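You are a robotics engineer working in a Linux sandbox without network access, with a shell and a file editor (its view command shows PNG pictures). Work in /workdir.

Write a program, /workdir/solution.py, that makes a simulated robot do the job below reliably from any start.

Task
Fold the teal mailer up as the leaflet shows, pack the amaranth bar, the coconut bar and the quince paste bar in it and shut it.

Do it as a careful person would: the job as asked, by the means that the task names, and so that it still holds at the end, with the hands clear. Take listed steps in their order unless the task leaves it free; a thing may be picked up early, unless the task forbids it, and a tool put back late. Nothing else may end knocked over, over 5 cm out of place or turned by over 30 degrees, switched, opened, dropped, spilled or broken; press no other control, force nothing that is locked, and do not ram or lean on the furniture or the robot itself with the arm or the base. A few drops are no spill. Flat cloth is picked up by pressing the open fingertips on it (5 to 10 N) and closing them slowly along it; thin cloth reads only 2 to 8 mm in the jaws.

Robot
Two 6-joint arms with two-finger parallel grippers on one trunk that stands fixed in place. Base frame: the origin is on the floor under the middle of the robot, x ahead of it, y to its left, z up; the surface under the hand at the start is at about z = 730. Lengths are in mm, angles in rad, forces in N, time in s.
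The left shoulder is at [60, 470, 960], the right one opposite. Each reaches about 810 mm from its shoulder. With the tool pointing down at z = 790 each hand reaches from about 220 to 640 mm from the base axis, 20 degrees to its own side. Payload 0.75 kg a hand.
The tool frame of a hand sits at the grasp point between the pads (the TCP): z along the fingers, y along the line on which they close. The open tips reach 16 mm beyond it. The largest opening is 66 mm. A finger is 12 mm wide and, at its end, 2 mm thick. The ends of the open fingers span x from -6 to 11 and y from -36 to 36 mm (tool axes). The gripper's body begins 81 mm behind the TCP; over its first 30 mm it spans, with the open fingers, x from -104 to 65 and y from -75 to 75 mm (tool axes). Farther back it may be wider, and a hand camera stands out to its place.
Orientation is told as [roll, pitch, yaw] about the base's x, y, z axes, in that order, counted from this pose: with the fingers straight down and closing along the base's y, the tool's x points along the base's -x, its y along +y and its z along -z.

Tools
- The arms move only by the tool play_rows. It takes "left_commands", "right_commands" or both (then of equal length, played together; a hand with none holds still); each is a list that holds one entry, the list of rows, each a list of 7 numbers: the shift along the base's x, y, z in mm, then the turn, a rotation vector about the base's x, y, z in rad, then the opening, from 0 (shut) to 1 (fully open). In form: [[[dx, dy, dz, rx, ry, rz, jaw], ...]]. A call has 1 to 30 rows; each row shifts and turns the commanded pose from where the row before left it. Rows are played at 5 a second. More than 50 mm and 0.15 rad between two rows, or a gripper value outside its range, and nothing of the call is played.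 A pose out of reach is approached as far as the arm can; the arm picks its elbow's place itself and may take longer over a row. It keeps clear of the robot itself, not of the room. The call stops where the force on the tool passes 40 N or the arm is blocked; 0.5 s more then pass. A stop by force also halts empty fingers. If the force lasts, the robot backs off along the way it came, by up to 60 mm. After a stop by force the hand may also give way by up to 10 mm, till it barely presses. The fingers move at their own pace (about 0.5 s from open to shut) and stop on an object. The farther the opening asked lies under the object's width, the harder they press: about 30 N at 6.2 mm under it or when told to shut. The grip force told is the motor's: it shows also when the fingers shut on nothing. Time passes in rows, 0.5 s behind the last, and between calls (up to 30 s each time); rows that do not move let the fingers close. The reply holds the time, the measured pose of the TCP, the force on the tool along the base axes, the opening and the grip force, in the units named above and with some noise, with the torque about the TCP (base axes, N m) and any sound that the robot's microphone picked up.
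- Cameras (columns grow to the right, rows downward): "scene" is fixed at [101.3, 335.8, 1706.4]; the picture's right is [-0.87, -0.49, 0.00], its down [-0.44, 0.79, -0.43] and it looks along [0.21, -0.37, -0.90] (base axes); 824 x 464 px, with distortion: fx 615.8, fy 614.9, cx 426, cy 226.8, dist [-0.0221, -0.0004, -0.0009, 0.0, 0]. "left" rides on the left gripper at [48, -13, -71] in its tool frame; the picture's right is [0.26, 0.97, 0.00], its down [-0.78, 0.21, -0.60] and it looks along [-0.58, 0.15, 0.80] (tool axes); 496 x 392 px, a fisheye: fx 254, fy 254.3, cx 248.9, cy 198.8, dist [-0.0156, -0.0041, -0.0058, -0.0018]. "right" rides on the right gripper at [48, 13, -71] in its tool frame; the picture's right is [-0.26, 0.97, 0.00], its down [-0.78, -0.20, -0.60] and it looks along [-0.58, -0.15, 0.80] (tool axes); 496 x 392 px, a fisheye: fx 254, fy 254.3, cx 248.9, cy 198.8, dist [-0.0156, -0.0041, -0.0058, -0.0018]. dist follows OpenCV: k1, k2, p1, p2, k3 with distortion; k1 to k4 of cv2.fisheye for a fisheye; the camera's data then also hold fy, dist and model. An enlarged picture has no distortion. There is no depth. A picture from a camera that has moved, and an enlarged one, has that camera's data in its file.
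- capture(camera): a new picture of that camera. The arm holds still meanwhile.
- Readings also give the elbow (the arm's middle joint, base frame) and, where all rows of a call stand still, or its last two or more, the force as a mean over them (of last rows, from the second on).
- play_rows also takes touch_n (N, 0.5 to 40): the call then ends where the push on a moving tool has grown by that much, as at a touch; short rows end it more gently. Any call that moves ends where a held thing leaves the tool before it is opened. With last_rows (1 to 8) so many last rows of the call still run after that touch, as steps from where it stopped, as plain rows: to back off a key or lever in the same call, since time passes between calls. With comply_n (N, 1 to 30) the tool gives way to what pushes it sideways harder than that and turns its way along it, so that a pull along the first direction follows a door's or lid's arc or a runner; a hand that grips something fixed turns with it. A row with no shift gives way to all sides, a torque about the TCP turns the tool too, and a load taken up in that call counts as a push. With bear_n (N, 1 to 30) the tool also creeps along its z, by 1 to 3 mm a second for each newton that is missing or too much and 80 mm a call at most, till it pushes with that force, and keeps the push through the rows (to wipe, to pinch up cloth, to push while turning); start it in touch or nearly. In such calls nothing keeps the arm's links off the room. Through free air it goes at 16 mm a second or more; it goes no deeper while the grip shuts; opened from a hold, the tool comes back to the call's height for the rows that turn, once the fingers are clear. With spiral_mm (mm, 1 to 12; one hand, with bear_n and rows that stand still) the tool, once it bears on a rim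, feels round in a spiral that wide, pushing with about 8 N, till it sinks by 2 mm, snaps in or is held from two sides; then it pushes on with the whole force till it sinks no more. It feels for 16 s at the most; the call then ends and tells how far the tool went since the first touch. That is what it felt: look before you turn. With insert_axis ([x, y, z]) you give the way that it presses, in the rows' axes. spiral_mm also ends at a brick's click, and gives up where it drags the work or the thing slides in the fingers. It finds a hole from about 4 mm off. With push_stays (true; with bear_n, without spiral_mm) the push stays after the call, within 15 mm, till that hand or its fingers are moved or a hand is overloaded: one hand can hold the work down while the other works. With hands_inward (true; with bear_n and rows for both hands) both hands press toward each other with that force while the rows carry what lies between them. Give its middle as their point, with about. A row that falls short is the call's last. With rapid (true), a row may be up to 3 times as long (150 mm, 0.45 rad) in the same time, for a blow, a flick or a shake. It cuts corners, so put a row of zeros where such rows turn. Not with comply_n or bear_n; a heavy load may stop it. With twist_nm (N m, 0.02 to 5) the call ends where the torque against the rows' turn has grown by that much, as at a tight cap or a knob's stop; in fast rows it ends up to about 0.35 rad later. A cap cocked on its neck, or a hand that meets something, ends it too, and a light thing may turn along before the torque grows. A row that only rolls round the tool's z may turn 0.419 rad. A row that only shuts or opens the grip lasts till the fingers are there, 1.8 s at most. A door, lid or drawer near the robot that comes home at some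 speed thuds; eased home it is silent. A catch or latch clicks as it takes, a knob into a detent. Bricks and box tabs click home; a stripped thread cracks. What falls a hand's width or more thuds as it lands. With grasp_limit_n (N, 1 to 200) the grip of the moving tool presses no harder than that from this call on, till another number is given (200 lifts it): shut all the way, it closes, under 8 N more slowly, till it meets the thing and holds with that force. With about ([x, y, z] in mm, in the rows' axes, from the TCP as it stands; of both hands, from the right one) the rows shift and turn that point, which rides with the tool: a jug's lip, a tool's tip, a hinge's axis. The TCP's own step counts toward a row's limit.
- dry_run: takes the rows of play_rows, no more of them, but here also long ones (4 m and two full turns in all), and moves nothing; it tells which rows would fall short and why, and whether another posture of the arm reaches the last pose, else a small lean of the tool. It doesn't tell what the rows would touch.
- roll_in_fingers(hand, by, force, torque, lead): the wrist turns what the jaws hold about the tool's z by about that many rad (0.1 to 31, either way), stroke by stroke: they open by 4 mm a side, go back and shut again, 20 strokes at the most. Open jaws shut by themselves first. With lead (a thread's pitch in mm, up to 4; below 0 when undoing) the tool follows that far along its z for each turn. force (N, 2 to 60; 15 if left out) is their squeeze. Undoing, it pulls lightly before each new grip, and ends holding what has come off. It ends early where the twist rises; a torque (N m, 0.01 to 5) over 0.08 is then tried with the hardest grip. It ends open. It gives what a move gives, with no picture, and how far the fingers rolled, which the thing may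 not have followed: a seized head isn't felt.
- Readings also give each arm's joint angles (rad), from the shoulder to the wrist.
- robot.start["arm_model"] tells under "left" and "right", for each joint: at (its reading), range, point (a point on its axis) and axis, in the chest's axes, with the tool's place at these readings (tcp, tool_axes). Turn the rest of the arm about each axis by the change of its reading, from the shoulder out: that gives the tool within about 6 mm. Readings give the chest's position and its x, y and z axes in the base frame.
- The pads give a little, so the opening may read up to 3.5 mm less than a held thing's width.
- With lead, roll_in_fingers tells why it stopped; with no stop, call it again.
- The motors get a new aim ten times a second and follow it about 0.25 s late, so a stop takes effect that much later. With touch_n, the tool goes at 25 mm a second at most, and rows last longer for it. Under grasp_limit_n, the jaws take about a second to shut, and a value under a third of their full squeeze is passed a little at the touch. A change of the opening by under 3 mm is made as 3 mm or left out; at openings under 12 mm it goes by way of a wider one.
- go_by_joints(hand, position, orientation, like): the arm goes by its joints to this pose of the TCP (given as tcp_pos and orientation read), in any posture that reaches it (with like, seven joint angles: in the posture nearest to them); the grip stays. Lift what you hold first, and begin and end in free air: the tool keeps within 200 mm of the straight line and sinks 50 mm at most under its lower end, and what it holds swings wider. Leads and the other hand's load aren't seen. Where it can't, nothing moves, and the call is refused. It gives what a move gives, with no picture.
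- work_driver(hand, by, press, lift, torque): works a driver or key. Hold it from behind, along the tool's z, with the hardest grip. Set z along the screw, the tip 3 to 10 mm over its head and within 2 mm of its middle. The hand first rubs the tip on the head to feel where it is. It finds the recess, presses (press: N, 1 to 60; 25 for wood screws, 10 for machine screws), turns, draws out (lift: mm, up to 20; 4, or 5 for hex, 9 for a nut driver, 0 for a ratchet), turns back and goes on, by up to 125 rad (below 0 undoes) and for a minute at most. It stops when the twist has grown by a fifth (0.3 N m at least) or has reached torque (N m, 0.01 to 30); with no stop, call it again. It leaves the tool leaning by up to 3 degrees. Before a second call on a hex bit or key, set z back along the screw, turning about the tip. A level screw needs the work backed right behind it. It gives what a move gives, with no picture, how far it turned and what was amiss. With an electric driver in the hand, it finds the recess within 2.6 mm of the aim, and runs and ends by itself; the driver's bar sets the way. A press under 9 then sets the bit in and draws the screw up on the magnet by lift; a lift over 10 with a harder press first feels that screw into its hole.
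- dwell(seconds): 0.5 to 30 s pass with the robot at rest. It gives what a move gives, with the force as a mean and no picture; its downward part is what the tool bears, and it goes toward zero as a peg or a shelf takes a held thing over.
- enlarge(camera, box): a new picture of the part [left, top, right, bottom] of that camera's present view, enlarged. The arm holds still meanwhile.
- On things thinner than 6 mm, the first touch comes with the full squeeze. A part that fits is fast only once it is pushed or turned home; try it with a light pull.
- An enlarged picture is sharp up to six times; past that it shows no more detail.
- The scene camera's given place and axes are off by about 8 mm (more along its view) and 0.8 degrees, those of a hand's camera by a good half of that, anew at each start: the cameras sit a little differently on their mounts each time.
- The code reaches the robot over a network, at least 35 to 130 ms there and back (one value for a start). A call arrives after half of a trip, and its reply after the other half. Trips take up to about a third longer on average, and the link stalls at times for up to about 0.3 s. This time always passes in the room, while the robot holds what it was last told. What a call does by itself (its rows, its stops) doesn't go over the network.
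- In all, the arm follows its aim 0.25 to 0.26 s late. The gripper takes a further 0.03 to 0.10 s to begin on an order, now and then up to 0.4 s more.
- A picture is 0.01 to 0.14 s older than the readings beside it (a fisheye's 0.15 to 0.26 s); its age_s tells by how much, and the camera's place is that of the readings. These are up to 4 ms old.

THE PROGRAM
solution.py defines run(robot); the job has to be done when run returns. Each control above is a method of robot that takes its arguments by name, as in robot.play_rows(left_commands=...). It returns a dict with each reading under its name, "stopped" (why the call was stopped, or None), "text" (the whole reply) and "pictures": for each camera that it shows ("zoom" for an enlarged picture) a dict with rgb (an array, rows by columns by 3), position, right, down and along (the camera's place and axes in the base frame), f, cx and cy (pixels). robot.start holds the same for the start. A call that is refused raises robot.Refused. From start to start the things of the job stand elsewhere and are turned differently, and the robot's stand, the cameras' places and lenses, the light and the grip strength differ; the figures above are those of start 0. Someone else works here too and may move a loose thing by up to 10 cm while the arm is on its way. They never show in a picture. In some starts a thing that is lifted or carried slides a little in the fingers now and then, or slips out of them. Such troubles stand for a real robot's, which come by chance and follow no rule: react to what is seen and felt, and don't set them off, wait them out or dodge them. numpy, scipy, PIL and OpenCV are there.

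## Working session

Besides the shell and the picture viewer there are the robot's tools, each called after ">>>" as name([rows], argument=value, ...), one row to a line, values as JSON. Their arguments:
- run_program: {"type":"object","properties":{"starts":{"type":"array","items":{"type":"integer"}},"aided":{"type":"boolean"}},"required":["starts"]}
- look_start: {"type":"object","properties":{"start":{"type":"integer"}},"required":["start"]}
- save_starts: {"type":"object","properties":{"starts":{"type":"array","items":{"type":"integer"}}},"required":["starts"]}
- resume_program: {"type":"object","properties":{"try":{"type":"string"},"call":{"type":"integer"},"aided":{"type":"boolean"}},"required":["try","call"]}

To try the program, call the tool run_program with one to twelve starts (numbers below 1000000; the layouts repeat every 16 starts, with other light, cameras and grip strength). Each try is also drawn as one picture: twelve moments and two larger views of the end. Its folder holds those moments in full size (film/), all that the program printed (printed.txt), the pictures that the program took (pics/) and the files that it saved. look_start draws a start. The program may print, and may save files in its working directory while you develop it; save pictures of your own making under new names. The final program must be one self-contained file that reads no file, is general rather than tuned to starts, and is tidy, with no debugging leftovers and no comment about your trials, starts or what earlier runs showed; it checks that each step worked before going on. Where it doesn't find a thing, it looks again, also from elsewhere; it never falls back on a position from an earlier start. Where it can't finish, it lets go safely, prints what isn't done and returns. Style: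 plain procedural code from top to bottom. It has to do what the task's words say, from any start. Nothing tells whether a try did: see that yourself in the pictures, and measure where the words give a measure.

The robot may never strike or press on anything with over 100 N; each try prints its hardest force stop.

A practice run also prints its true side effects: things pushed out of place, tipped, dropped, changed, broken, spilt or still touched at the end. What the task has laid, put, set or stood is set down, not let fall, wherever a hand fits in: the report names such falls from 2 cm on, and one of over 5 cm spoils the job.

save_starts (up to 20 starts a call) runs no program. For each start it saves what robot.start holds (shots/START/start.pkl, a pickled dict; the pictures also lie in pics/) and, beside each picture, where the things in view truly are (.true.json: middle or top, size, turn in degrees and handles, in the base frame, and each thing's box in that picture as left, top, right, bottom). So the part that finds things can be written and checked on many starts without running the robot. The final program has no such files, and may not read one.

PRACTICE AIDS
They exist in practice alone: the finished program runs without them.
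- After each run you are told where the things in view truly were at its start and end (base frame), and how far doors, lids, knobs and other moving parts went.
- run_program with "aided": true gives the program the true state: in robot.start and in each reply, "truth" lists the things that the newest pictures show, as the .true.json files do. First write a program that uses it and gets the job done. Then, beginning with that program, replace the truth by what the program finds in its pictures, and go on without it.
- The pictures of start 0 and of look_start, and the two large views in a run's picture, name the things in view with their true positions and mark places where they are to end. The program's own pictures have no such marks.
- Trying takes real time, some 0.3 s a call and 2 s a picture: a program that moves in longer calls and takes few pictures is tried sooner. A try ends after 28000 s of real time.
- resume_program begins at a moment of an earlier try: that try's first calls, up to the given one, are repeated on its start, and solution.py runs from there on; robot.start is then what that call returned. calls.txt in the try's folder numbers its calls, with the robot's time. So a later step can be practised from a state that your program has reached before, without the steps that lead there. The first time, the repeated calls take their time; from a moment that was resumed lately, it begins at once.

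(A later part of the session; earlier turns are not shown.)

```bash
cd /workdir; ls; wc -l src/*.py dev/*.py; cat src/a_geom.py src/b_arm.py
```

```text
__pycache__
dev
geo.py
pics
runs
shots
show.py
solution.py
src
start0
   167 src/a_geom.py
   241 src/b_arm.py
   237 src/c_see.py
   230 src/d_track.py
    91 src/e_drag.py
   193 src/f_fold.py
   215 src/g_sides.py
   107 src/h_lid.py
    95 src/i_bars.py
   230 src/j_pack.py
    74 src/k_main.py
     8 dev/b0.py
    19 dev/b1.py
    66 dev/base.py
    69 dev/dry.py
    15 dev/e1.py
    19 dev/e10.py
    14 dev/e2.py
    21 dev/e3.py
    10 dev/e4.py
    18 dev/e5.py
    15 dev/e6.py
    17 dev/e7.py
    24 dev/e8.py
    20 dev/e9.py
    42 dev/exp.py
     2 dev/f1.py
    67 dev/f10.py
    62 dev/f11.py
    28 dev/f12.py
    44 dev/f13.py
    15 dev/f14.py
    20 dev/f15.py
    18 dev/f16.py
    26 dev/f17.py
    14 dev/f18.py
    34 dev/f2.py
    33 dev/f3.py
    38 dev/f4.py
    31 dev/f5.py
    45 dev/f6.py
    32 dev/f7.py
    19 dev/f8.py
    32 dev/f9.py
     4 dev/g1.py
    37 dev/hand.py
    76 dev/harness.py
    28 dev/kin.py
    13 dev/lay.py
     4 dev/lib.py
    15 dev/lib2.py
    77 dev/model.py
    13 dev/mont.py
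   134 dev/mot.py
    47 dev/mot2.py
     7 dev/opt.py
    15 dev/p1.py
    12 dev/p10.py
    18 dev/p11.py
    23 dev/p2.py
    10 dev/p3.py
    16 dev/p4.py
    19 dev/p5.py
    13 dev/p6.py
    16 dev/p7.py
    13 dev/p8.py
    10 dev/p9.py
    36 dev/pk.py
    63 dev/pl.py
    49 dev/pl2.py
    21 dev/rect.py
    21 dev/rect2.py
    14 dev/t1.py
    14 dev/t10.py
    17 dev/t11.py
    17 dev/t2.py
    56 dev/t3.py
    14 dev/t4.py
    22 dev/t5.py
     5 dev/t6.py
    11 dev/t7.py
    29 dev/t8.py
    10 dev/t9.py
     9 dev/u1.py
    21 dev/u2.py
     6 dev/u3.py
    31 dev/u4.py
    39 dev/v1.py
     5 dev/v2.py
    16 dev/w1.py
  3963 total
import time
from itertools import chain
from types import SimpleNamespace

import cv2
import numpy as np
from scipy.optimize import least_squares
from scipy.spatial.transform import Rotation

LEFT, RIGHT = 'left', 'right'
SIDE = {LEFT: 1, RIGHT: -1}
OTHER = {LEFT: RIGHT, RIGHT: LEFT}
UP = np.array([0., 0., 1.])

world = SimpleNamespace()                       # robot, newest reply, scene camera, who holds what
box = SimpleNamespace()                         # the mailer's place and crease angles
arms = {hand: SimpleNamespace() for hand in SIDE}


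class Amiss(Exception):
    """A step has not gone as planned."""


# ---------------------------------------------------------------- geometry

def unit(v):
    return np.asarray(v, float) / np.linalg.norm(v)


def turn_by(vector):
    return cv2.Rodrigues(np.asarray(vector, float))[0]


def turn_of(matrix):
    return Rotation.from_matrix(matrix).as_rotvec()


def about_y(angle):
    c, s = np.cos(angle), np.sin(angle)
    return np.array([[c, 0, s], [0, 1, 0], [-s, 0, c]])


def about_z(angle):
    c, s = np.cos(angle), np.sin(angle)
    return np.array([[c, -s, 0], [s, c, 0], [0, 0, 1]])


def heading(matrix):
    return np.arctan2(matrix[1, 0], matrix[0, 0])


def inside(polygon, points):
    a, b = polygon[None], np.roll(polygon, -1, 0)[None]
    x, y = points[:, :1], points[:, 1:2]
    cut = a[..., 0] + (b[..., 0] - a[..., 0]) * (y - a[..., 1]) / (b[..., 1] - a[..., 1] + 1e-9)
    return (((a[..., 1] > y) != (b[..., 1] > y)) & (x < cut)).sum(1) % 2 == 1


# ---------------------------------------------------------------- the mailer
# The mailer's frame lies in the middle of its floor: x to the right wall, y to the lid, z up.

HALF_CARD = 1.5


def mailer_panels():
    """Each panel's parent, a point on its crease, the crease's direction and its flat outline."""
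    def mirrored(half):
        return half + [(-x, y) for x, y in half[::-1]]

    table = {
        'floor': (None, (0, 0), (0, 0), mirrored([(83.3, -51.5), (83.3, 51.5)])),
        'front': ('floor', (0, -51.5), (-1, 0), mirrored(
            [(1, -99.2), (6, -100.8), (9.4, -104.4), (11.2, -110.1), (80.3, -110.1), (80.3, -51.5)])),
        'back': ('floor', (0, 51.5), (1, 0), mirrored([(80.3, 51.5), (80.3, 110.6)])),
        'lid': ('back', (0, 110.6), (1, 0), mirrored([(72.6, 110.6), (72.6, 210)])),
        'tuck': ('lid', (0, 210), (1, 0), mirrored(
            [(67.5, 210), (67.5, 241.4), (65.9, 249.3), (61, 256.6), (54.2, 261.2), (45.7, 262.9)]))}
    for hand, side in SIDE.items():
        for name, parent, crease, outline in (
                ('outer', 'floor', 83.3,
                 [(83.3, -51.6), (89, -53), (142.4, -53), (142.4, 53), (89, 53), (83.3, 51.6)]),
                ('top', hand + ' outer', 142.4, [(142.4, -48.7), (149.2, -48.4), (149.2, 48.4), (142.4, 48.7)]),
                ('inner', hand + ' top', 149.2, [(149.2, -48.4), (205.6, -45.5), (205.6, 45.5), (149.2, 48.4)]),
                ('front ear', 'front', 79.9,
                 [(79.9, -108), (101.8, -106.8), (127, -92.4), (127, -59), (122.8, -54.7), (79.9, -54.7)]),
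                ('back ear', 'back', 79.9,
                 [(79.9, 54.7), (122.8, 54.7), (127, 59), (127, 92.4), (101.8, 106.8), (79.9, 108)]),
                ('wing', 'lid', 72.1,
                 [(72.1, 113.4), (80, 114.4), (85.8, 116.7), (96.6, 123.6), (105.8, 132.6), (114, 143),
                  (121.9, 155.6), (121.9, 186), (72.1, 204.2)])):
            table[f'{hand} {name}'] = (parent, (-side * crease, 0), (0, side),
                                       [(-side * x, y) for x, y in outline][::-side])
    return {name: SimpleNamespace(parent=parent, pivot=np.array([*pivot, 0.]), axis=np.array([*axis, 0.]),
                                  outline=np.array(outline, float))
            for name, (parent, pivot, axis, outline) in table.items()}


PANELS = mailer_panels()


def panel_frames(angles):
    """Turn and shift that bring each panel from the flat blank to its folded place."""
    frames = {None: (np.eye(3), np.zeros(3))}
    for name, panel in PANELS.items():
        fold = turn_by(panel.axis * np.radians(angles.get(name, 0)))
        turn, shift = frames[panel.parent]
        frames[name] = (turn @ fold, turn @ (panel.pivot - fold @ panel.pivot) + shift)
    del frames[None]
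    return frames


def edge_samples():
    """Points along the rims of both faces of all panels: their panel's number, place and direction."""
    found = []
    for number, panel in enumerate(PANELS.values()):
        steps = np.roll(panel.outline, -1, 0) - panel.outline
        beyond = panel.outline + steps / 2 + [.8 * unit([y, -x]) for x, y in steps]
        panel.creased = np.any([inside(other.outline, beyond) for other in PANELS.values()], 0)
        for start, step in zip(panel.outline, steps):
            count = int(np.linalg.norm(step) / 4.5)
            found += [(number, *(start + step * (i + .5) / count), face, *unit(step), 0)
                      for i in range(count) for face in (-HALF_CARD, HALF_CARD)]
    found = np.array(found)
    return found[:, 0].astype(int), found[:, 1:4], found[:, 4:7]


EDGE_PANEL, EDGE_POINT, EDGE_ALONG = edge_samples()


def at(x, y, z):
    """A point of the mailer's frame in the base frame."""
    return box.centre + box.turn @ [x, y, z]


def table_height():
    return box.centre[2] - HALF_CARD


def in_box(point):
    return (point - box.centre) @ box.turn


def on_panel(name, point, angles=None):
    """Where a point of the flat blank is now, or would be with some crease angles changed."""
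    turn, shift = panel_frames({**box.angles, **(angles or {})})[name]
    return at(*(turn @ np.asarray(point, float) + shift))


def tilt(lean, toward):
    side = np.radians(toward)
    return turn_by(np.radians(lean) * np.array([-np.sin(side), np.cos(side), 0]))


def leaning(lean, toward, spin):
    """Fingers down, the camera on the side `spin`, the wrist leant to the side `toward` (degrees)."""
    return tilt(lean, toward) @ about_z(np.radians(spin)) @ np.diag([1., -1, -1])


def tool(hand, lean, toward, spin, second_lean=(0, 0)):
    """The same in the mailer's frame, and then leant to another side: told for the right hand, mirrored for the left."""
    turn = tilt(*second_lean) @ leaning(lean, toward, spin)
    return box.turn @ (turn if hand == RIGHT else np.diag([-1, 1, 1]) @ turn @ np.diag([1, -1, 1]))


def own(hand, x, y, z=0.):
    """A point told for the right hand's half of the mailer, in this hand's half."""
    return np.array([-SIDE[hand] * x, y, z], float)

# ---------------------------------------------------------------- the arms

DOWN = np.diag([-1., 1., -1.])                  # the tool's axes at orientation zero
TIP = np.array([3.5, 0, 17.3])                  # between the fingers' ends, in the tool frame
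OPENING = 66.
LINKS = np.array([(0, 0, 0), (60, 0, 300), (0, 0, 0), (0, 0, 300), (0, 0, 0), (0, 0, 200.)])
STIFFNESS = np.array([240, 265, 227, 60, 80, 20.])              # N m per rad
FRICTION = np.array([3.5, 17.3, 7.8, 4.6, 4.9, 5.8]) * 1e-3     # how far a moving joint trails for it
SHOULDER_STOP, ELBOW_STRAIGHT = 1.215, .3
ERROR_SPREAD = np.array([.02, .02, .02, .04, .04, .04, 4, 4, 3, 1.5, 1.5, 1.5])


def shoulder(hand):
    return np.array([60., 470 * SIDE[hand], 960])


def forward(hand, joints):
    place, turn = shoulder(hand), np.eye(3)
    for number, (angle, link) in enumerate(zip(joints, LINKS)):
        turn = turn @ (about_y(angle) if number in (1, 2, 4) else about_z(-SIDE[hand] * angle))
        place = place + turn @ link
    return place, turn


def inverse(hand, place, turn, near=None):
    """The joint angles for a pose of the TCP, or None out of reach."""
    side, upper, bend = SIDE[hand], np.hypot(60, 300), np.arctan2(60, 300)
    wrist = place - 200 * turn[:, 2] - shoulder(hand)
    span = np.linalg.norm(wrist)
    if span > upper + 299.5:
        return None
    swing = np.arctan2(wrist[1], wrist[0])
    lift = (np.arctan2(np.hypot(*wrist[:2]), wrist[2]) - bend
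            - np.arccos(np.clip((upper ** 2 + span ** 2 - 300 ** 2) / (2 * upper * span), -1, 1)))
    elbow = np.pi + bend - np.arccos(np.clip((upper ** 2 + 300 ** 2 - span ** 2) / (600 * upper), -1, 1))
    rest = (about_z(swing) @ about_y(lift + elbow)).T @ turn
    postures = [np.array([-side * swing, lift, elbow, -side * np.arctan2(g * rest[1, 2], g * rest[0, 2]),
                          g * np.arccos(np.clip(rest[2, 2], -1, 1)),
                          -side * np.arctan2(g * rest[2, 1], -g * rest[2, 0])]) for g in (1, -1)]
    return postures[0] if near is None else min(postures, key=lambda q: np.abs(q - near)[3:5].sum())


def take_in(reply):
    world.reply = reply
    world.clicks += 'heard: click' in reply['text']


def read_pose(hand):
    reply = world.reply
    return (np.array(reply[hand + '_tcp_pos'], float),
            Rotation.from_euler('xyz', reply[hand + '_orientation']).as_matrix() @ DOWN)


def read_joints(hand):
    told = np.delete(np.array(world.reply[hand + '_joint angles'], float), 2)
    exact = inverse(hand, *read_pose(hand), told)
    return told if exact is None else exact


def tip_at(hand, joints, errors=None):
    """The fingertips' true pose at these readings, given the arm's measured errors."""
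    errors = arms[hand].errors if errors is None else errors
    place, turn = forward(hand, joints + errors[:6])
    return place + errors[6:9] + turn @ (errors[9:] + TIP), turn


def tip_pose(hand, joints=None):
    place, turn = tip_at(hand, read_joints(hand) if joints is None else joints)
    return place + arms[hand].offset, turn


def joints_for(hand, tip, turn, near=None):
    arm = arms[hand]
    joints = inverse(hand, tip - arm.offset - arm.errors[6:9] - turn @ (arm.errors[9:] + TIP), turn, near)
    if joints is None or joints[1] - arm.errors[1] > SHOULDER_STOP or joints[2] - arm.errors[2] < ELBOW_STRAIGHT:
        raise Amiss(f'a place is out of the {hand} arm\'s reach')
    return joints - arm.errors[:6]


def giving(joints, work):
    """How far the soft joints give under the load whose work (N m) at a posture is `work`."""
    return np.array([work(joints + nudge) - work(joints) for nudge in 1e-5 * np.eye(6)]) / 1e-5 / STIFFNESS


def leads(hand, joints):
    """How far the command has to be ahead of each joint, when it rises and when it falls."""
    def weight(q):
        place, turn = forward(hand, q)
        return 3.01 * np.cos(q[1]) - .6 * np.sin(q[1]) + .00525 * place[2] - .606 * turn[2, 2] - .019 * turn[2, 0]

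    sag = giving(joints, weight)
    return sag + np.outer([1, -1], FRICTION + .22 * np.abs(sag)) + arms[hand].extra_leads


def trail(hand):
    """How far the commanded joints are ahead of the read ones."""
    joints = read_joints(hand)
    commanded = inverse(hand, *arms[hand].command, joints)
    return leads(hand, joints).mean(0) if commanded is None else commanded - joints


def anchor(hand):
    """Plan on from where the arm has really got to, without load."""
    arm = arms[hand]
    arm.joints = arm.aim = read_joints(hand)
    arm.travelled, arm.push = np.zeros(6), np.zeros(3)
    rising, falling = leads(hand, arm.joints)
    arm.slack = np.clip((trail(hand) - falling) / (rising - falling), 0, 1)


def row_to(hand, joints, jaw, push):
    """The rows to one posture: each joint's command is led by its friction, its sag and the push."""
    arm = arms[hand]
    aim = joints + (giving(joints, lambda q: tip_at(hand, q)[0] @ push / 1000) if push.any() else 0)
    change = aim - arm.aim
    moves = np.abs(change) > .0012
    arm.slack = np.where(moves, change > 0, arm.slack)
    arm.travelled = np.where(moves, change + arm.travelled * (change * arm.travelled > 0), arm.travelled)
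    rising, falling = leads(hand, joints)
    place, turn = forward(hand, aim + falling + arm.slack * (rising - falling))
    shift, twist = place - arm.command[0], turn_of(turn @ arm.command[1].T)
    count = int(max(np.linalg.norm(shift) / 48, np.linalg.norm(twist) / .145)) + 1
    arm.command, arm.aim = (place, turn), np.where(moves, aim, arm.aim)
    arm.joints, arm.jaw, arm.push = joints, jaw, push
    return [[*map(float, shift / count), *map(float, twist / count), float(jaw)]] * count


def rows_to(hand, tip=None, turn=None, jaw=None, push=None, step=10):
    """Rows straight from the planned pose to a new one; what isn't given is kept."""
    arm, rows = arms[hand], []
    (old_tip, old_turn), old_jaw, old_push = tip_pose(hand, arm.joints), arm.jaw, arm.push
    arm.turn = arm.turn if turn is None else turn
    shift = np.zeros(3) if tip is None else tip - old_tip
    twist = turn_of(arm.turn @ old_turn.T)
    opening = 0 if jaw is None else jaw - old_jaw
    load = np.zeros(3) if push is None else push - old_push
    count = int(max(np.linalg.norm(shift) / step, 130 * np.linalg.norm(twist) / step, np.linalg.norm(load) / 4.1)) + 1
    for part in np.arange(1, count + 1) / count:
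        joints = joints_for(hand, old_tip + shift * part, turn_by(twist * part) @ old_turn, arm.joints)
        rows += row_to(hand, joints, np.clip(old_jaw + opening * part, 0, 1), old_push + load * part)
    return rows


def command_outright(hand, joints):
    """Go to these joint angles; after it the commanded pose is known, whatever it was before."""
    arm = arms[hand]
    arm.command = forward(hand, joints)
    take_in(world.robot.go_by_joints(
        hand=hand, position=arm.command[0].tolist(), like=np.insert(joints, 2, 0).tolist(),
        orientation=Rotation.from_matrix(arm.command[1] @ DOWN).as_euler('xyz').tolist()))
    anchor(hand)


def resync(hand):
    """After a stop or another call that has changed the commanded pose by itself."""
    command_outright(hand, read_joints(hand) + leads(hand, read_joints(hand)).mean(0))


def play(rows, **options):
    """Play the rows of one hand or both."""
    length = max(map(len, rows.values()))
    rows = {hand: part + [[0.] * 6 + part[-1][6:]] * (length - len(part)) for hand, part in rows.items()}
    for first in range(0, length, 30):
        take_in(world.robot.play_rows(
            **{hand + '_commands': [part[first:first + 30]] for hand, part in rows.items()}, **options))
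        if world.reply['stopped'] or 'out of reach' in world.reply['text']:
            raise Amiss(f'a move was cut short ({world.reply["stopped"] or "out of reach"})')


def move(hand, *tips, **how):
    play({hand: [row for tip in tips or [None] for row in rows_to(hand, tip, **how)]})


def set_jaw(hand, jaw, **options):
    """Open or shut the fingers where they are."""
    arms[hand].jaw = jaw
    play({hand: [[0.] * 6 + [float(jaw)]] * 3}, **options)


def learn_leads(hand):
    """After a move through free air: how far each joint has trailed in the direction that it went."""
    arm, behind = arms[hand], trail(hand)
    rising = arm.travelled > 0
    miss = np.clip(behind - np.where(rising, *leads(hand, arm.joints)), -.012, .012) * (np.abs(arm.travelled) > .015)
    arm.extra_leads = arm.extra_leads + miss * np.where([rising, ~rising], .5, .1)
    anchor(hand)


def place_tip(hand, tip, turn=None, jaw=None, tries=2, step=15):
    """Straight through free air, and once more if the tip isn't there."""
    for _ in range(tries):
        anchor(hand)
        move(hand, tip, turn=turn, jaw=jaw, step=step)
        learn_leads(hand)
        if np.linalg.norm(tip_pose(hand)[0] - tip) < 1:
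            break


def rows_by_joints(hand, tip, turn, jaw):
    arm = arms[hand]
    anchor(hand)
    start, goal = arm.joints, joints_for(hand, tip, turn)
    count = int(max(np.linalg.norm(tip - tip_pose(hand)[0]) / 40, np.abs(goal - start).max() / .13)) + 1
    arm.turn = turn
    return [row for i in range(count)
            for row in row_to(hand, start + (goal - start) * (i + 1) / count, arm.jaw if jaw is None else jaw, arm.push)]


def travel(hand, tip, turn, jaw=None):
    """A long way through free air, straight in the joints."""
    travel_both({hand: (tip, turn, jaw)})


def travel_both(goals):
    play({hand: rows_by_joints(hand, *goal) for hand, goal in goals.items()})
    for hand in goals:
        learn_leads(hand)


def touch_down(hand, point, force):
    """Lower the tip onto a level face at this point and press; the height at which it stands."""
    play({hand: rows_to(hand, point, step=6) + rows_to(hand, push=-force * UP)})
    return tip_pose(hand)[0][2]


def lift(hand, height, step=20):
    anchor(hand)
    move(hand, tip_pose(hand)[0] + height * UP, step=step)


def draw_back(hand, length, step=20):
    """Leave along the fingers' own line."""
    anchor(hand)
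    tip, turn = tip_pose(hand)
    move(hand, tip - length * turn[:, 2], step=step)


def wait(seconds):
    take_in(world.robot.dwell(seconds=seconds))
```

```bash
cd /workdir; cat src/c_see.py src/d_track.py
```

```text
# ---------------------------------------------------------------- pictures

def project(picture, points, camera):
    """Pixels of points, for a camera pose (place, axes) given in the points' frame."""
    q = (np.atleast_2d(points) - camera[0]) @ camera[1]
    model, k = picture.get('model'), picture.get('dist')
    if model == 'fisheye':
        off = np.hypot(q[:, 0], q[:, 1]) + 1e-9
        angle = np.arctan2(off, q[:, 2])
        x, y = q[:, :2].T * angle * np.polyval([*k[3::-1], 1], angle ** 2) / off
    else:
        x, y = q[:, :2].T / np.maximum(q[:, 2], 1e-3)
        if model is not None:
            r2 = np.minimum(x * x + y * y, 2)
            gain = 1 + r2 * (k[0] + r2 * (k[1] + r2 * k[4]))
            x, y = (x * gain + 2 * k[2] * x * y + k[3] * (r2 + 2 * x * x),
                    y * gain + k[2] * (r2 + 2 * y * y) + 2 * k[3] * x * y)
    return np.column_stack([picture['f'] * x + picture['cx'], picture.get('fy', picture['f']) * y + picture['cy']])


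def told_camera(picture):
    axes = np.column_stack([picture['right'], picture['down'], picture['along']]).astype(float)
    u, _, v = np.linalg.svd(axes)
    return np.array(picture['position'], float), u @ v


def sample(image, pixels):
    """Values of a one-channel image at pixels of any shape; nan outside it."""
    flat = pixels.reshape(-1, pixels.shape[-2], 2).astype(np.float32)
    values = cv2.remap(image, flat[..., 0], flat[..., 1], cv2.INTER_LINEAR, borderValue=float('nan'))
    return values.reshape(pixels.shape[:-1])


def arm_parts(hand, tip, turn, joints, width):
    """Clouds of points whose hulls enclose an arm: the fingers, the hand's body, the forearm and the upper arm."""
    def block(xs, ys, zs):
        return np.array([(x, y, z) for x in xs for y in ys for z in zs], float)

    def finger(side, ups):
        return np.vstack([block(np.linspace(-3 - .34 * up, 10 + .21 * up + 5 * (up > 50), 3),
                                side * (width / 2 + np.linspace(-1, min(2.5 + .41 * up, 25), 3)), [TIP[2] + 1 - up])
                          for up in ups])

    parts = [finger(side, ups) for side in (1, -1) for ups in ((0, 25, 50), (56, 70, 90))]
    body = [block((-25, 25), (-80, 80), (-100, -70)), block((-118, 68), (-32, 32), (-140, -68)),
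            block((-38, 38), (-38, 38), (-205, -135))]
    ball = block(*[(-45, 45)] * 3)
    wrist, elbow = tip - turn @ (TIP + 200 * UP), shoulder(hand) + about_z(-SIDE[hand] * joints[0]) @ about_y(joints[1]) @ LINKS[1]
    return ([(part - TIP) @ turn.T + tip for part in parts + body]
            + [np.vstack([ball + wrist, ball + elbow]), np.vstack([ball + elbow, ball + shoulder(hand)])])


def prepare(picture, camera, hiding):
    """Add per pixel the amounts of teal and of warm colour, their shares of the brightness,
    and how far the view is free of the `hiding` clouds."""
    image = cv2.GaussianBlur(picture['rgb'].astype(np.float32), (0, 0), .6)
    grey = (image.min(2) > .8 * image.max(2)) & (image.min(2) > 70) & (image.max(2) < 235)
    cast = np.median(image[grey], 0) if grey.sum() > 2000 else np.ones(3, np.float32)
    r, g, b = picture['channels'] = cv2.split(image * cast.mean() / cast)
    picture['teal'] = .6 * g + .4 * b - r, (np.minimum(g, 1.15 * b) - r) / (g + 25)
    picture['warm'] = r - np.minimum(g, b), 1.5 * (r - np.minimum(g, b)) / (r + 25)
    picture['free'] = free = np.full(r.shape, 9999, np.float32)
    for distance, cloud in sorted(((np.linalg.norm(cloud - camera[0], axis=1).min(), cloud) for cloud in hiding),
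                                  key=lambda pair: -pair[0]):
        cloud = (cloud[:, None] + cloud[None]).reshape(-1, 3) / 2
        ahead = (cloud - camera[0]) @ camera[1][:, 2] > .15 * np.linalg.norm(cloud - camera[0], axis=1)
        if ahead.sum() > 2:
            hull = cv2.convexHull(np.round(project(picture, cloud[ahead], camera)).astype(np.int32))
            cv2.fillConvexPoly(free, hull, float(distance))
    if picture.get('model') == 'fisheye':
        rows, columns = np.indices(r.shape)
        free[np.hypot(columns - picture['cx'], rows - picture['cy']) > .485 * r.shape[1]] = 0
    return picture


def edge_points(angles, chosen=slice(None)):
    """The sample points on the panels' rims, in the mailer's frame, and the rims' directions."""
    turns, shifts = (np.array(part)[EDGE_PANEL[chosen]] for part in zip(*panel_frames(angles).values()))
    return np.einsum('nij,nj->ni', turns, EDGE_POINT[chosen]) + shifts, np.einsum('nij,nj->ni', turns, EDGE_ALONG[chosen])


def first_hits(eye, points, angles):
    """For rays from the eye through points: how far the card is (1 at the point), and whether it is teal there."""
    nearest, teal = np.full(len(points), np.inf), np.zeros(len(points), bool)
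    for panel, (turn, shift) in zip(PANELS.values(), panel_frames(angles).values()):
        source, rays = (eye - shift) @ turn, (points - eye) @ turn + 1e-9
        face = (np.clip(source[2], -HALF_CARD, HALF_CARD) - source[2]) / rays[:, 2]
        face[~inside(panel.outline, source[:2] + face[:, None] * rays[:, :2]) | (face <= 0)] = np.inf
        starts, steps = panel.outline - source[:2], np.roll(panel.outline, -1, 0) - panel.outline
        skew = rays[:, :1] * steps[:, 1] - rays[:, 1:2] * steps[:, 0]
        rim = (starts[:, 0] * steps[:, 1] - starts[:, 1] * steps[:, 0]) / skew
        share = (starts[:, 0] * rays[:, 1:2] - starts[:, 1] * rays[:, :1]) / skew
        rim[(np.abs(share - .5) > .5) | (np.abs(source[2] + rim * rays[:, 2:]) > HALF_CARD) | (rim <= 0)] = np.inf
        reach = np.minimum(face, rim.min(1))
        teal = np.where(reach < nearest, (face == reach) | panel.creased[rim.argmin(1)], teal)
        nearest = np.minimum(nearest, reach)
    return nearest, teal


def edge_pixels(picture, camera, angles):
    """For the rim points where teal is seen to end: their numbers, pixels, outward directions and pixels per mm."""
    points, along = edge_points(angles)
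    pixels, distance = project(picture, points, camera), np.linalg.norm(points - camera[0], axis=1)
    chosen = np.flatnonzero((sample(picture['free'], pixels[None])[0] > distance) & ((points - camera[0]) @ camera[1][:, 2] > 10))
    points, along, pixels, distance = points[chosen], along[chosen], pixels[chosen], distance[chosen]
    aside = np.cross((points - camera[0]) / distance[:, None], along)
    lengthwise = np.linalg.norm(aside, axis=1)
    aside /= lengthwise[:, None] + 1e-9
    reach, teal = (part.reshape(4, -1) for part in first_hits(
        camera[0], np.vstack([points + way * aside for way in (-1.8, -.4, .4, 1.8)]), angles))
    usable = ((teal[0] == teal[1]) & (teal[1] != teal[2]) & (teal[2] == teal[3]) & (lengthwise > .3)
              & (np.abs(reach[1:3] - 1).min(0) * distance < 6))
    tangent = project(picture, points + along, camera) - pixels
    across = np.column_stack([tangent[:, 1], -tangent[:, 0]]) / (np.linalg.norm(tangent, axis=1)[:, None] + 1e-9)
    across *= np.sign(((project(picture, points + aside, camera) - pixels) * across).sum(1) * (teal[1] - .5))[:, None]
    return chosen[usable], pixels[usable], across[usable], picture['f'] / distance[usable]


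def find_edges(colour, pixels, outward, reach):
    """From each pixel, the way along `outward` to where a colour ends; nan if not within `reach` pixels."""
    steps = np.arange(-np.ceil(reach.max()) - 3, np.ceil(reach.max()) + 3.1, .5)
    probes = pixels[:, None] + outward[:, None] * steps[None, :, None]
    amount, share = (sample(image, probes) for image in colour)
    middle = steps[5:-5]
    fall = np.nan_to_num(amount[:, 3:-7] - amount[:, 7:-3]) / (np.nan_to_num(amount[:, :-10]).clip(0) + 20)
    good = (share[:, :-10] > .2) & (np.minimum(share[:, 10:], share[:, 8:-2]) < .6 * share[:, :-10])
    score = np.where(good & (np.abs(middle) < reach[:, None] + .5), fall * np.exp(-.35 * (middle / reach[:, None]) ** 2), 0)
    best, rows = np.clip(score.argmax(1), 1, len(middle) - 2), np.arange(len(pixels))
    before, peak, after = fall[rows, best - 1], fall[rows, best], fall[rows, best + 1]
    fine = np.clip(.5 * (before - after) / np.minimum(before - 2 * peak + after, -1e-6), -1, 1)
    return np.where(score.max(1) > .12, middle[best] + .5 * fine, np.nan)


def support(picture, camera, angles):
    """How well the picture shows the outline that these crease angles give."""
    chosen, pixels, outward, scale = edge_pixels(picture, camera, angles)
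    if not len(chosen):
        return 0
    ways = find_edges(picture['teal'], pixels, outward, np.clip(3 * scale, 2.5, 45))
    return np.nan_to_num(1 / (1 + (ways / scale / 2) ** 2), nan=-.5).sum()


def fit_outline(picture, camera, angles, spread, loose=None, reaches=(12, 8, 5, 3, 2, 1.5), pivot=(0, 0, 0)):
    """Refine a camera's pose in the mailer's frame, and the crease angles named in `loose`.

    `spread` tells how far the pose may be off (shifts in mm, turns about `pivot` in rad) and
    `loose` the same for angles. Gives the pose, the angles, the number of outline points that
    fit, and their share of those that should be seen."""
    names, pivot = list(loose or {}), np.asarray(pivot, float)
    spread = np.array([*spread, *[loose[name] for name in names]], float)
    nudges = np.diag([.02] * 3 + [1e-4] * 3 + [.02] * len(names))

    def state(x):
        turn = turn_by(x[3:6])
        return ((pivot + turn @ (camera[0] - pivot) + x[:3], turn @ camera[1]),
                {**angles, **{name: angles.get(name, 0) + change for name, change in zip(names, x[6:])}})

    def misses(x):
        pose, folded = state(x)
        return ((project(picture, edge_points(folded, chosen)[0], pose) - targets) * outward).sum(1) / noise

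    x, fitting, expected = np.zeros(len(spread)), 0, 1
    for reach in reaches:
        chosen, pixels, outward, scale = edge_pixels(picture, *state(x))
        if len(chosen) < 8:
            break
        ways, expected = find_edges(picture['teal'], pixels, outward, np.clip(reach * scale, 2.5, 45)), len(chosen)
        targets = pixels + outward * np.nan_to_num(ways)[:, None]
        found = ~np.isnan(ways) & (sample(picture['free'], (targets + 2 * outward)[None])[0] > picture['f'] / scale)
        chosen, targets, outward, noise = chosen[found], targets[found], outward[found], np.hypot(.6, .5 * scale[found])
        if len(chosen) < 8:
            break
        for _ in range(3):
            miss = misses(x)
            slopes = np.column_stack([(misses(x + nudge) - miss) / nudge.sum() for nudge in nudges])
            weight = .3 / (1 + (miss / max(reach / 2.5, .8)) ** 2)
            information = (slopes.T * weight) @ slopes + np.diag(spread ** -2)
            x = x - np.linalg.solve(information, (slopes.T * weight) @ miss + x / spread ** 2)
        fitting = int((np.abs(misses(x)) < 1.2).sum())
    return *state(x), fitting, fitting / expected


# The fingers as the hand's camera sees them: outline points in the tool frame and their directions.

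def finger_outline(width):
    points, directions = [], []
    for side in (1, -1):
        face = width / 2 - .08
        for a in np.linspace(2, 36, 18):
            points.append([8.5 + .209 * a, side * (face + .99 + .408 * a), TIP[2] - a])
            directions.append([.209, side * .408, -1])
        for a in np.linspace(.15, .85, 7):
            points.append([8.5 - 10.05 * a, side * face, TIP[2]])
            directions.append([1, 0, 0])
        for a in np.linspace(2, 44, 18):
            points.append([-1.55 - .339 * a, side * (face + .088 * a), TIP[2] - a])
            directions.append([.339, -side * .088, 1])
    return np.array(points), np.array(directions)


def measure_mount(hand, picture):
    """Where the hand's camera really sits in the tool frame, from the open fingers in its picture."""
    place, turn = read_pose(hand)
    told = told_camera(picture)
    nominal = ((told[0] - place) @ turn, turn.T @ told[1])
    points, directions = finger_outline(world.reply[hand + '_width'])

    def mount(x):
        return nominal[0] + x[:3], turn_by(x[3:]) @ nominal[1]

    def outline(x):
        pixels = project(picture, points, mount(x))
        tangent = project(picture, points + .1 * directions, mount(x)) - pixels
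        across = np.column_stack([tangent[:, 1], -tangent[:, 0]]) / np.linalg.norm(tangent, axis=1)[:, None]
        middles = np.repeat(pixels.reshape(2, -1, 2).mean(1), len(points) // 2, 0)
        return pixels, across * np.sign(((pixels - middles) * across).sum(1))[:, None]

    def contrast(x):
        pixels, out = outline(x)
        return np.nansum(np.clip(sample(shade, pixels + 3 * out) - sample(shade, pixels - 3 * out), -.5, .5))

    bright = cv2.GaussianBlur(picture['rgb'].astype(np.float32), (0, 0), .6).max(2)
    shade, sideways = np.log(bright + 30), np.arange(-10, 10.1, 1.25)
    x = max((np.r_[nominal[1] @ [a, b, c], 0, 0, 0] for a in sideways for b in sideways for c in (-9, -4.5, 0, 4.5, 9)),
            key=contrast)
    for reach in (7, 4, 2, 2):
        pixels, out = outline(x)
        steps = np.arange(-reach - 1, reach + 1.1, .25)
        values = sample(bright, pixels[:, None] + out[:, None] * steps[None, :, None])
        rise = np.nan_to_num(values[:, 4:] - values[:, :-4])
        targets, clear = pixels + out * steps[2:-2][rise.argmax(1), None], rise.max(1) > 8
        x = least_squares(lambda x: np.r_[((project(picture, points, mount(x)) - targets) * out).sum(1) * clear,
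                                          x / [8, 8, 8, .008, .008, .008]],
                          x, loss='cauchy', f_scale=max(.7, reach / 5), x_scale=[1, 1, 1, .005, .005, .005]).x
    return mount(x)


# ---------------------------------------------------------------- keeping track of the mailer

TABLE = 730.
GRID_STEP = 4.
GRID = np.stack(np.meshgrid(np.arange(-100, 1000, GRID_STEP), np.arange(-800, 600, GRID_STEP), indexing='ij'), -1)


def from_above(image, picture, camera, height):
    """An image laid out on the level plane at this height, one value per grid cell."""
    points = np.column_stack([GRID.reshape(-1, 2), np.full(GRID[..., 0].size, height)])
    pixels = project(picture, points, camera)
    pixels[(points - camera[0]) @ camera[1][:, 2] < 20] = -9
    return sample(image, pixels.reshape(GRID.shape))


def search_mailer(picture, camera, turns, radius):
    """The place whose outline covers the teal best, within `radius` of the present one, and how well."""
    teal = from_above(np.where(picture['free'] < 9999, np.nan, picture['teal'][1]), picture, camera, box.centre[2])
    evidence = np.where(np.isnan(teal), 0, np.where(teal > .22, 1, -.5)).astype(np.float32)
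    far = np.linalg.norm(GRID - box.centre[:2], axis=2) > radius
    frames, eye, best = panel_frames(box.angles), camera[0] - box.centre, (-np.inf,)
    for change in turns:
        turn, shape = about_z(change) @ box.turn, np.zeros((161, 161), np.uint8)
        for name, panel in PANELS.items():
            corners = (np.pad(panel.outline, ((0, 0), (0, 1))) @ frames[name][0].T + frames[name][1]) @ turn.T
            shadow = corners + (corners - eye) * corners[:, 2:] / (eye[2] - corners[:, 2:])
            cv2.fillPoly(shape, [np.round((shadow[:, 1::-1] / GRID_STEP + 80) * 16).astype(np.int32)], 1, shift=4)
        pattern = 2. * shape - cv2.dilate(shape, np.ones((11, 11), np.uint8))
        match = np.where(far, -np.inf, cv2.filter2D(evidence, -1, pattern.astype(np.float32), borderType=0))
        cell = np.unravel_index(match.argmax(), match.shape)
        if match[cell] > best[0]:
            best = (match[cell], np.array([*GRID[cell], box.centre[2]]), turn, match[cell] / shape.sum())
    return best[1:]


def in_box_frame(camera):
    return in_box(camera[0]), box.turn.T @ camera[1]


def hiding_parts(viewer=None):
    """The parts of the arms that can be in a camera's way; for a hand's own camera, only its fingers."""
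    return [part for hand in SIDE for part in arm_parts(
        hand, *tip_pose(hand), read_joints(hand), world.reply[hand + '_width'])[:4 if hand == viewer else None]]


def scene_view():
    return prepare(world.robot.capture(camera='scene')['pictures']['scene'], world.scene_camera, hiding_parts())


def scene_zoom(points, margin):
    """An enlarged scene picture of these points and `margin` mm around them."""
    picture = world.scene_picture
    height, width = picture['rgb'].shape[:2]
    pixels = project(picture, points, world.scene_camera)
    room = margin * picture['f'] / np.linalg.norm(np.mean(points, 0) - world.scene_camera[0])
    low, high = pixels.min(0) - room, pixels.max(0) + room
    half = np.array([width, height]) / 2 * np.clip(((high - low) / [width, height]).max(), 1 / 6, .99)
    middle = np.clip((low + high) / 2, half, [width, height] - half)
    area = [float(v) for v in (*(middle - half), *(middle + half))]
    return prepare(world.robot.enlarge(camera='scene', box=area)['pictures']['zoom'], world.scene_camera, hiding_parts())


def mailer_zoom(margin=25):
    return scene_zoom(edge_points(box.angles)[0] @ box.turn.T + box.centre, margin)


def set_box_by(seen, camera):
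    """Put the mailer where a camera, seen at this pose in its frame, says."""
    box.turn = about_z(heading(camera[1] @ seen[1].T))
    box.centre = np.array([*(camera[0] - box.turn @ seen[0])[:2], box.centre[2]])


def doubts(angles):
    """How far each crease that has been bent may be from the angle that it is thought to have."""
    return dict.fromkeys(angles, 4)


def find_again(radius, turn):
    """Find the mailer with the scene camera, if it may be so many mm and degrees from where it was."""
    box.centre, box.turn, _ = search_mailer(scene_view(), world.scene_camera, np.radians(np.arange(-turn, turn + 1, 3)), radius)
    seen = fit_outline(mailer_zoom(), in_box_frame(world.scene_camera), box.angles,
                       (6, 6, .01, 1e-5, 1e-5, .05), doubts(box.angles))[0]
    set_box_by(seen, world.scene_camera)


def hand_view(hand):
    """A picture from the hand's camera at rest, and where that camera is thought to be."""
    time.sleep(.25)
    picture = world.robot.capture(camera=hand)['pictures'][hand]
    if not hasattr(arms[hand], 'mount'):
        arms[hand].mount = measure_mount(hand, picture)
    hiding = hiding_parts(hand)
    if hand == LEFT and world.carried:
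        tip, turn = tip_pose(hand)
        level = about_z(heading(turn))
        hiding.append(tip + np.array([(x, y, z) for x in (-54, 54) for y in (-21, 21) for z in (-8, 15)]) @ level.T)
    return prepare(picture, hand_camera(hand), hiding), hand_camera(hand)


def hand_camera(hand):
    (tip, turn), mount = tip_pose(hand), arms[hand].mount
    return tip + turn @ (mount[0] - TIP), turn @ mount[1]


def tip_by_camera(hand, camera):
    mount = arms[hand].mount
    turn = camera[1] @ mount[1].T
    return camera[0] - turn @ (mount[0] - TIP), turn


def sighting_misses(hand, sightings, errors):
    misses = [errors / ERROR_SPREAD]
    for joints, seen_tip, seen_turn in sightings:
        tip, turn = tip_at(hand, joints, errors)
        misses += [(tip - seen_tip) / 1.5, turn_of(turn @ seen_turn.T) / .008]
    return np.concatenate(misses)


def best_choice(picture, camera, angles, choices, lead=0):
    """The crease angles changed by the choice that the picture supports best, if it is better by `lead`."""
    return max([(support(picture, camera, angles) + lead, angles)]
               + [(support(picture, camera, {**angles, **choice}), {**angles, **choice}) for choice in choices],
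               key=lambda pair: pair[0])[1]


def look(hand, choices=()):
    """Measure with the hand's camera where the mailer lies beside its fingertips, and its crease angles.

    `choices` lists what some of these angles may be. If the outline fits badly, the mailer is
    sought in a wider range, and then every bent crease too."""
    arms[hand].offset = np.zeros(3)
    picture, camera = hand_view(hand)
    tip, fits = in_box(tip_pose(hand)[0]), []

    def fit(seen, angles):
        return fit_outline(picture, seen, angles, (4, 4, 2, .012, .012, .025), doubts(angles), pivot=tip)

    for wider, all_creases in ((False, False), (True, False), (True, True)):
        seen, angles = in_box_frame(camera), box.angles
        if wider:
            seen = fit_outline(picture, seen, angles, (15, 15, 2, .005, .005, .08), reaches=(26, 20, 14), pivot=tip)[0]
        if choices or all_creases:
            near, angles = fit(seen, angles)[:2]
            angles = best_choice(picture, near, angles, choices)
            for name in box.angles if all_creases else ():
                angles = best_choice(picture, near, angles, [{name: angle} for angle in range(-45, 131, 5)], 8)
        fits.append(fit(seen, angles))
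        looked(hand, *fits[-1][2:], tip_by_camera(hand, fits[-1][0])[0] - tip, fits[-1][1])  #D
        if fits[-1][3] > .78:
            break
    seen, angles, fitting, share = max(fits, key=lambda fit: fit[2] * fit[3])
    if fitting < 30 or share < .6:
        raise Amiss(f'the {hand} camera does not see the mailer as it should lie')
    box.angles, box.turn = angles, about_z(heading(camera[1] @ seen[1].T))
    shift = tip_pose(hand)[0] - at(*tip_by_camera(hand, seen)[0])
    box.centre, arms[hand].offset = box.centre + shift * [1, 1, 0], -shift * UP


def measure(hand, crease, low, high, step=4):
    box.angles.setdefault(crease, 0)
    look(hand, [{crease: angle} for angle in range(low, high + 1, step)])
    return box.angles[crease]


# ---------------------------------------------------------------- getting ready

def aside(hand):
    return np.array([350., 290 * SIDE[hand] - 30, 960]), DOWN


def stand_aside(*hands, jaw=None):
    travel_both({hand: (*aside(hand), jaw) for hand in hands or SIDE})


def begin(robot):
    world.robot, world.reply, world.clicks = robot, robot.start, 0
    world.holder, world.carried, world.set_on, world.packed = None, None, {}, []
    world.scene_picture = robot.start['pictures']['scene']
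    world.scene_camera = told_camera(world.scene_picture)
    box.centre, box.turn, box.angles = np.array([400, -100, TABLE + HALF_CARD]), np.eye(3), {}
    for hand, arm in arms.items():
        arm.errors, arm.offset = np.zeros(12), np.zeros(3)
        arm.extra_leads = np.zeros((2, 6)) + [0, -.0066, .001, .001, -.001, 0]
        arm.jaw, arm.turn = .95, DOWN
        command_outright(hand, joints_for(hand, *aside(hand)))


def find_blank():
    """Find the flat blank in the scene picture; gives that camera's pose in the blank's frame."""
    box.centre, box.turn, quality = search_mailer(scene_view(), world.scene_camera, np.radians(np.arange(0, 360, 4)), 500)
    if quality < .35:
        raise Amiss('the flat mailer is not to be seen')
    picture, seen = mailer_zoom(40), in_box_frame(world.scene_camera)
    seen = fit_outline(picture, seen, {}, (20, 20, 12, .005, .005, .05), reaches=(20, 14, 9, 6))[0]
    return fit_outline(picture, seen, {}, (20, 20, 12, .012, .012, .05))[0]


def survey():
    """Look at the flat blank from several poses; that gives its place, the arms' errors and the scene camera's."""
    scene_seen, sightings = find_blank(), {hand: [] for hand in SIDE}
    middle = np.array([np.clip(box.centre[0], 330, 380), np.clip(box.centre[1], -110, -40), box.centre[2]])
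    for hand, side in SIDE.items():
        for place, lean, spin in (((40, 70, 150), 18, 0), ((10, 20, 100), 35, -55), ((60, 50, 110), 25, 35)):
            travel(hand, middle + np.multiply(place, (1, side, 1)), leaning(lean, 100 * side, 180 + spin * side))
            picture, camera = hand_view(hand)
            centre, turn, _ = search_mailer(picture, camera, np.radians(np.arange(-10, 11, 2.5)), 70)
            seen = (camera[0] - centre) @ turn, turn.T @ camera[1]
            seen = fit_outline(picture, seen, {}, (15, 15, 12, .06, .06, .06), reaches=(25, 18, 12, 8))[0]
            seen, _, fitting, share = fit_outline(picture, seen, {}, (15, 15, 12, .06, .06, .06))
            if fitting >= 50 and share >= .6:
                sightings[hand].append((read_joints(hand), *tip_by_camera(hand, seen)))
        stand_aside(hand)
        if not sightings[hand]:
            raise Amiss(f'the {hand} camera does not see the mailer')

    def placed(x, hand):
        return [(joints, x[:3] + about_z(x[3]) @ tip, about_z(x[3]) @ turn) for joints, tip, turn in sightings[hand]]

    def misses(x):
        return np.concatenate([[(x[2] - TABLE - HALF_CARD) / 3]] + [
            sighting_misses(hand, placed(x, hand), errors) for hand, errors in zip(SIDE, x[4:].reshape(2, -1))])

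    x = least_squares(misses, np.r_[box.centre, heading(box.turn), np.zeros(24)], loss='soft_l1',
                      x_scale=np.r_[5, 5, 5, .02, ERROR_SPREAD, ERROR_SPREAD]).x
    box.centre, box.turn = x[:3], about_z(x[3])
    world.scene_camera = at(*scene_seen[0]), box.turn @ scene_seen[1]
    for hand, errors in zip(SIDE, x[4:].reshape(2, -1)):
        arms[hand].errors = errors
```

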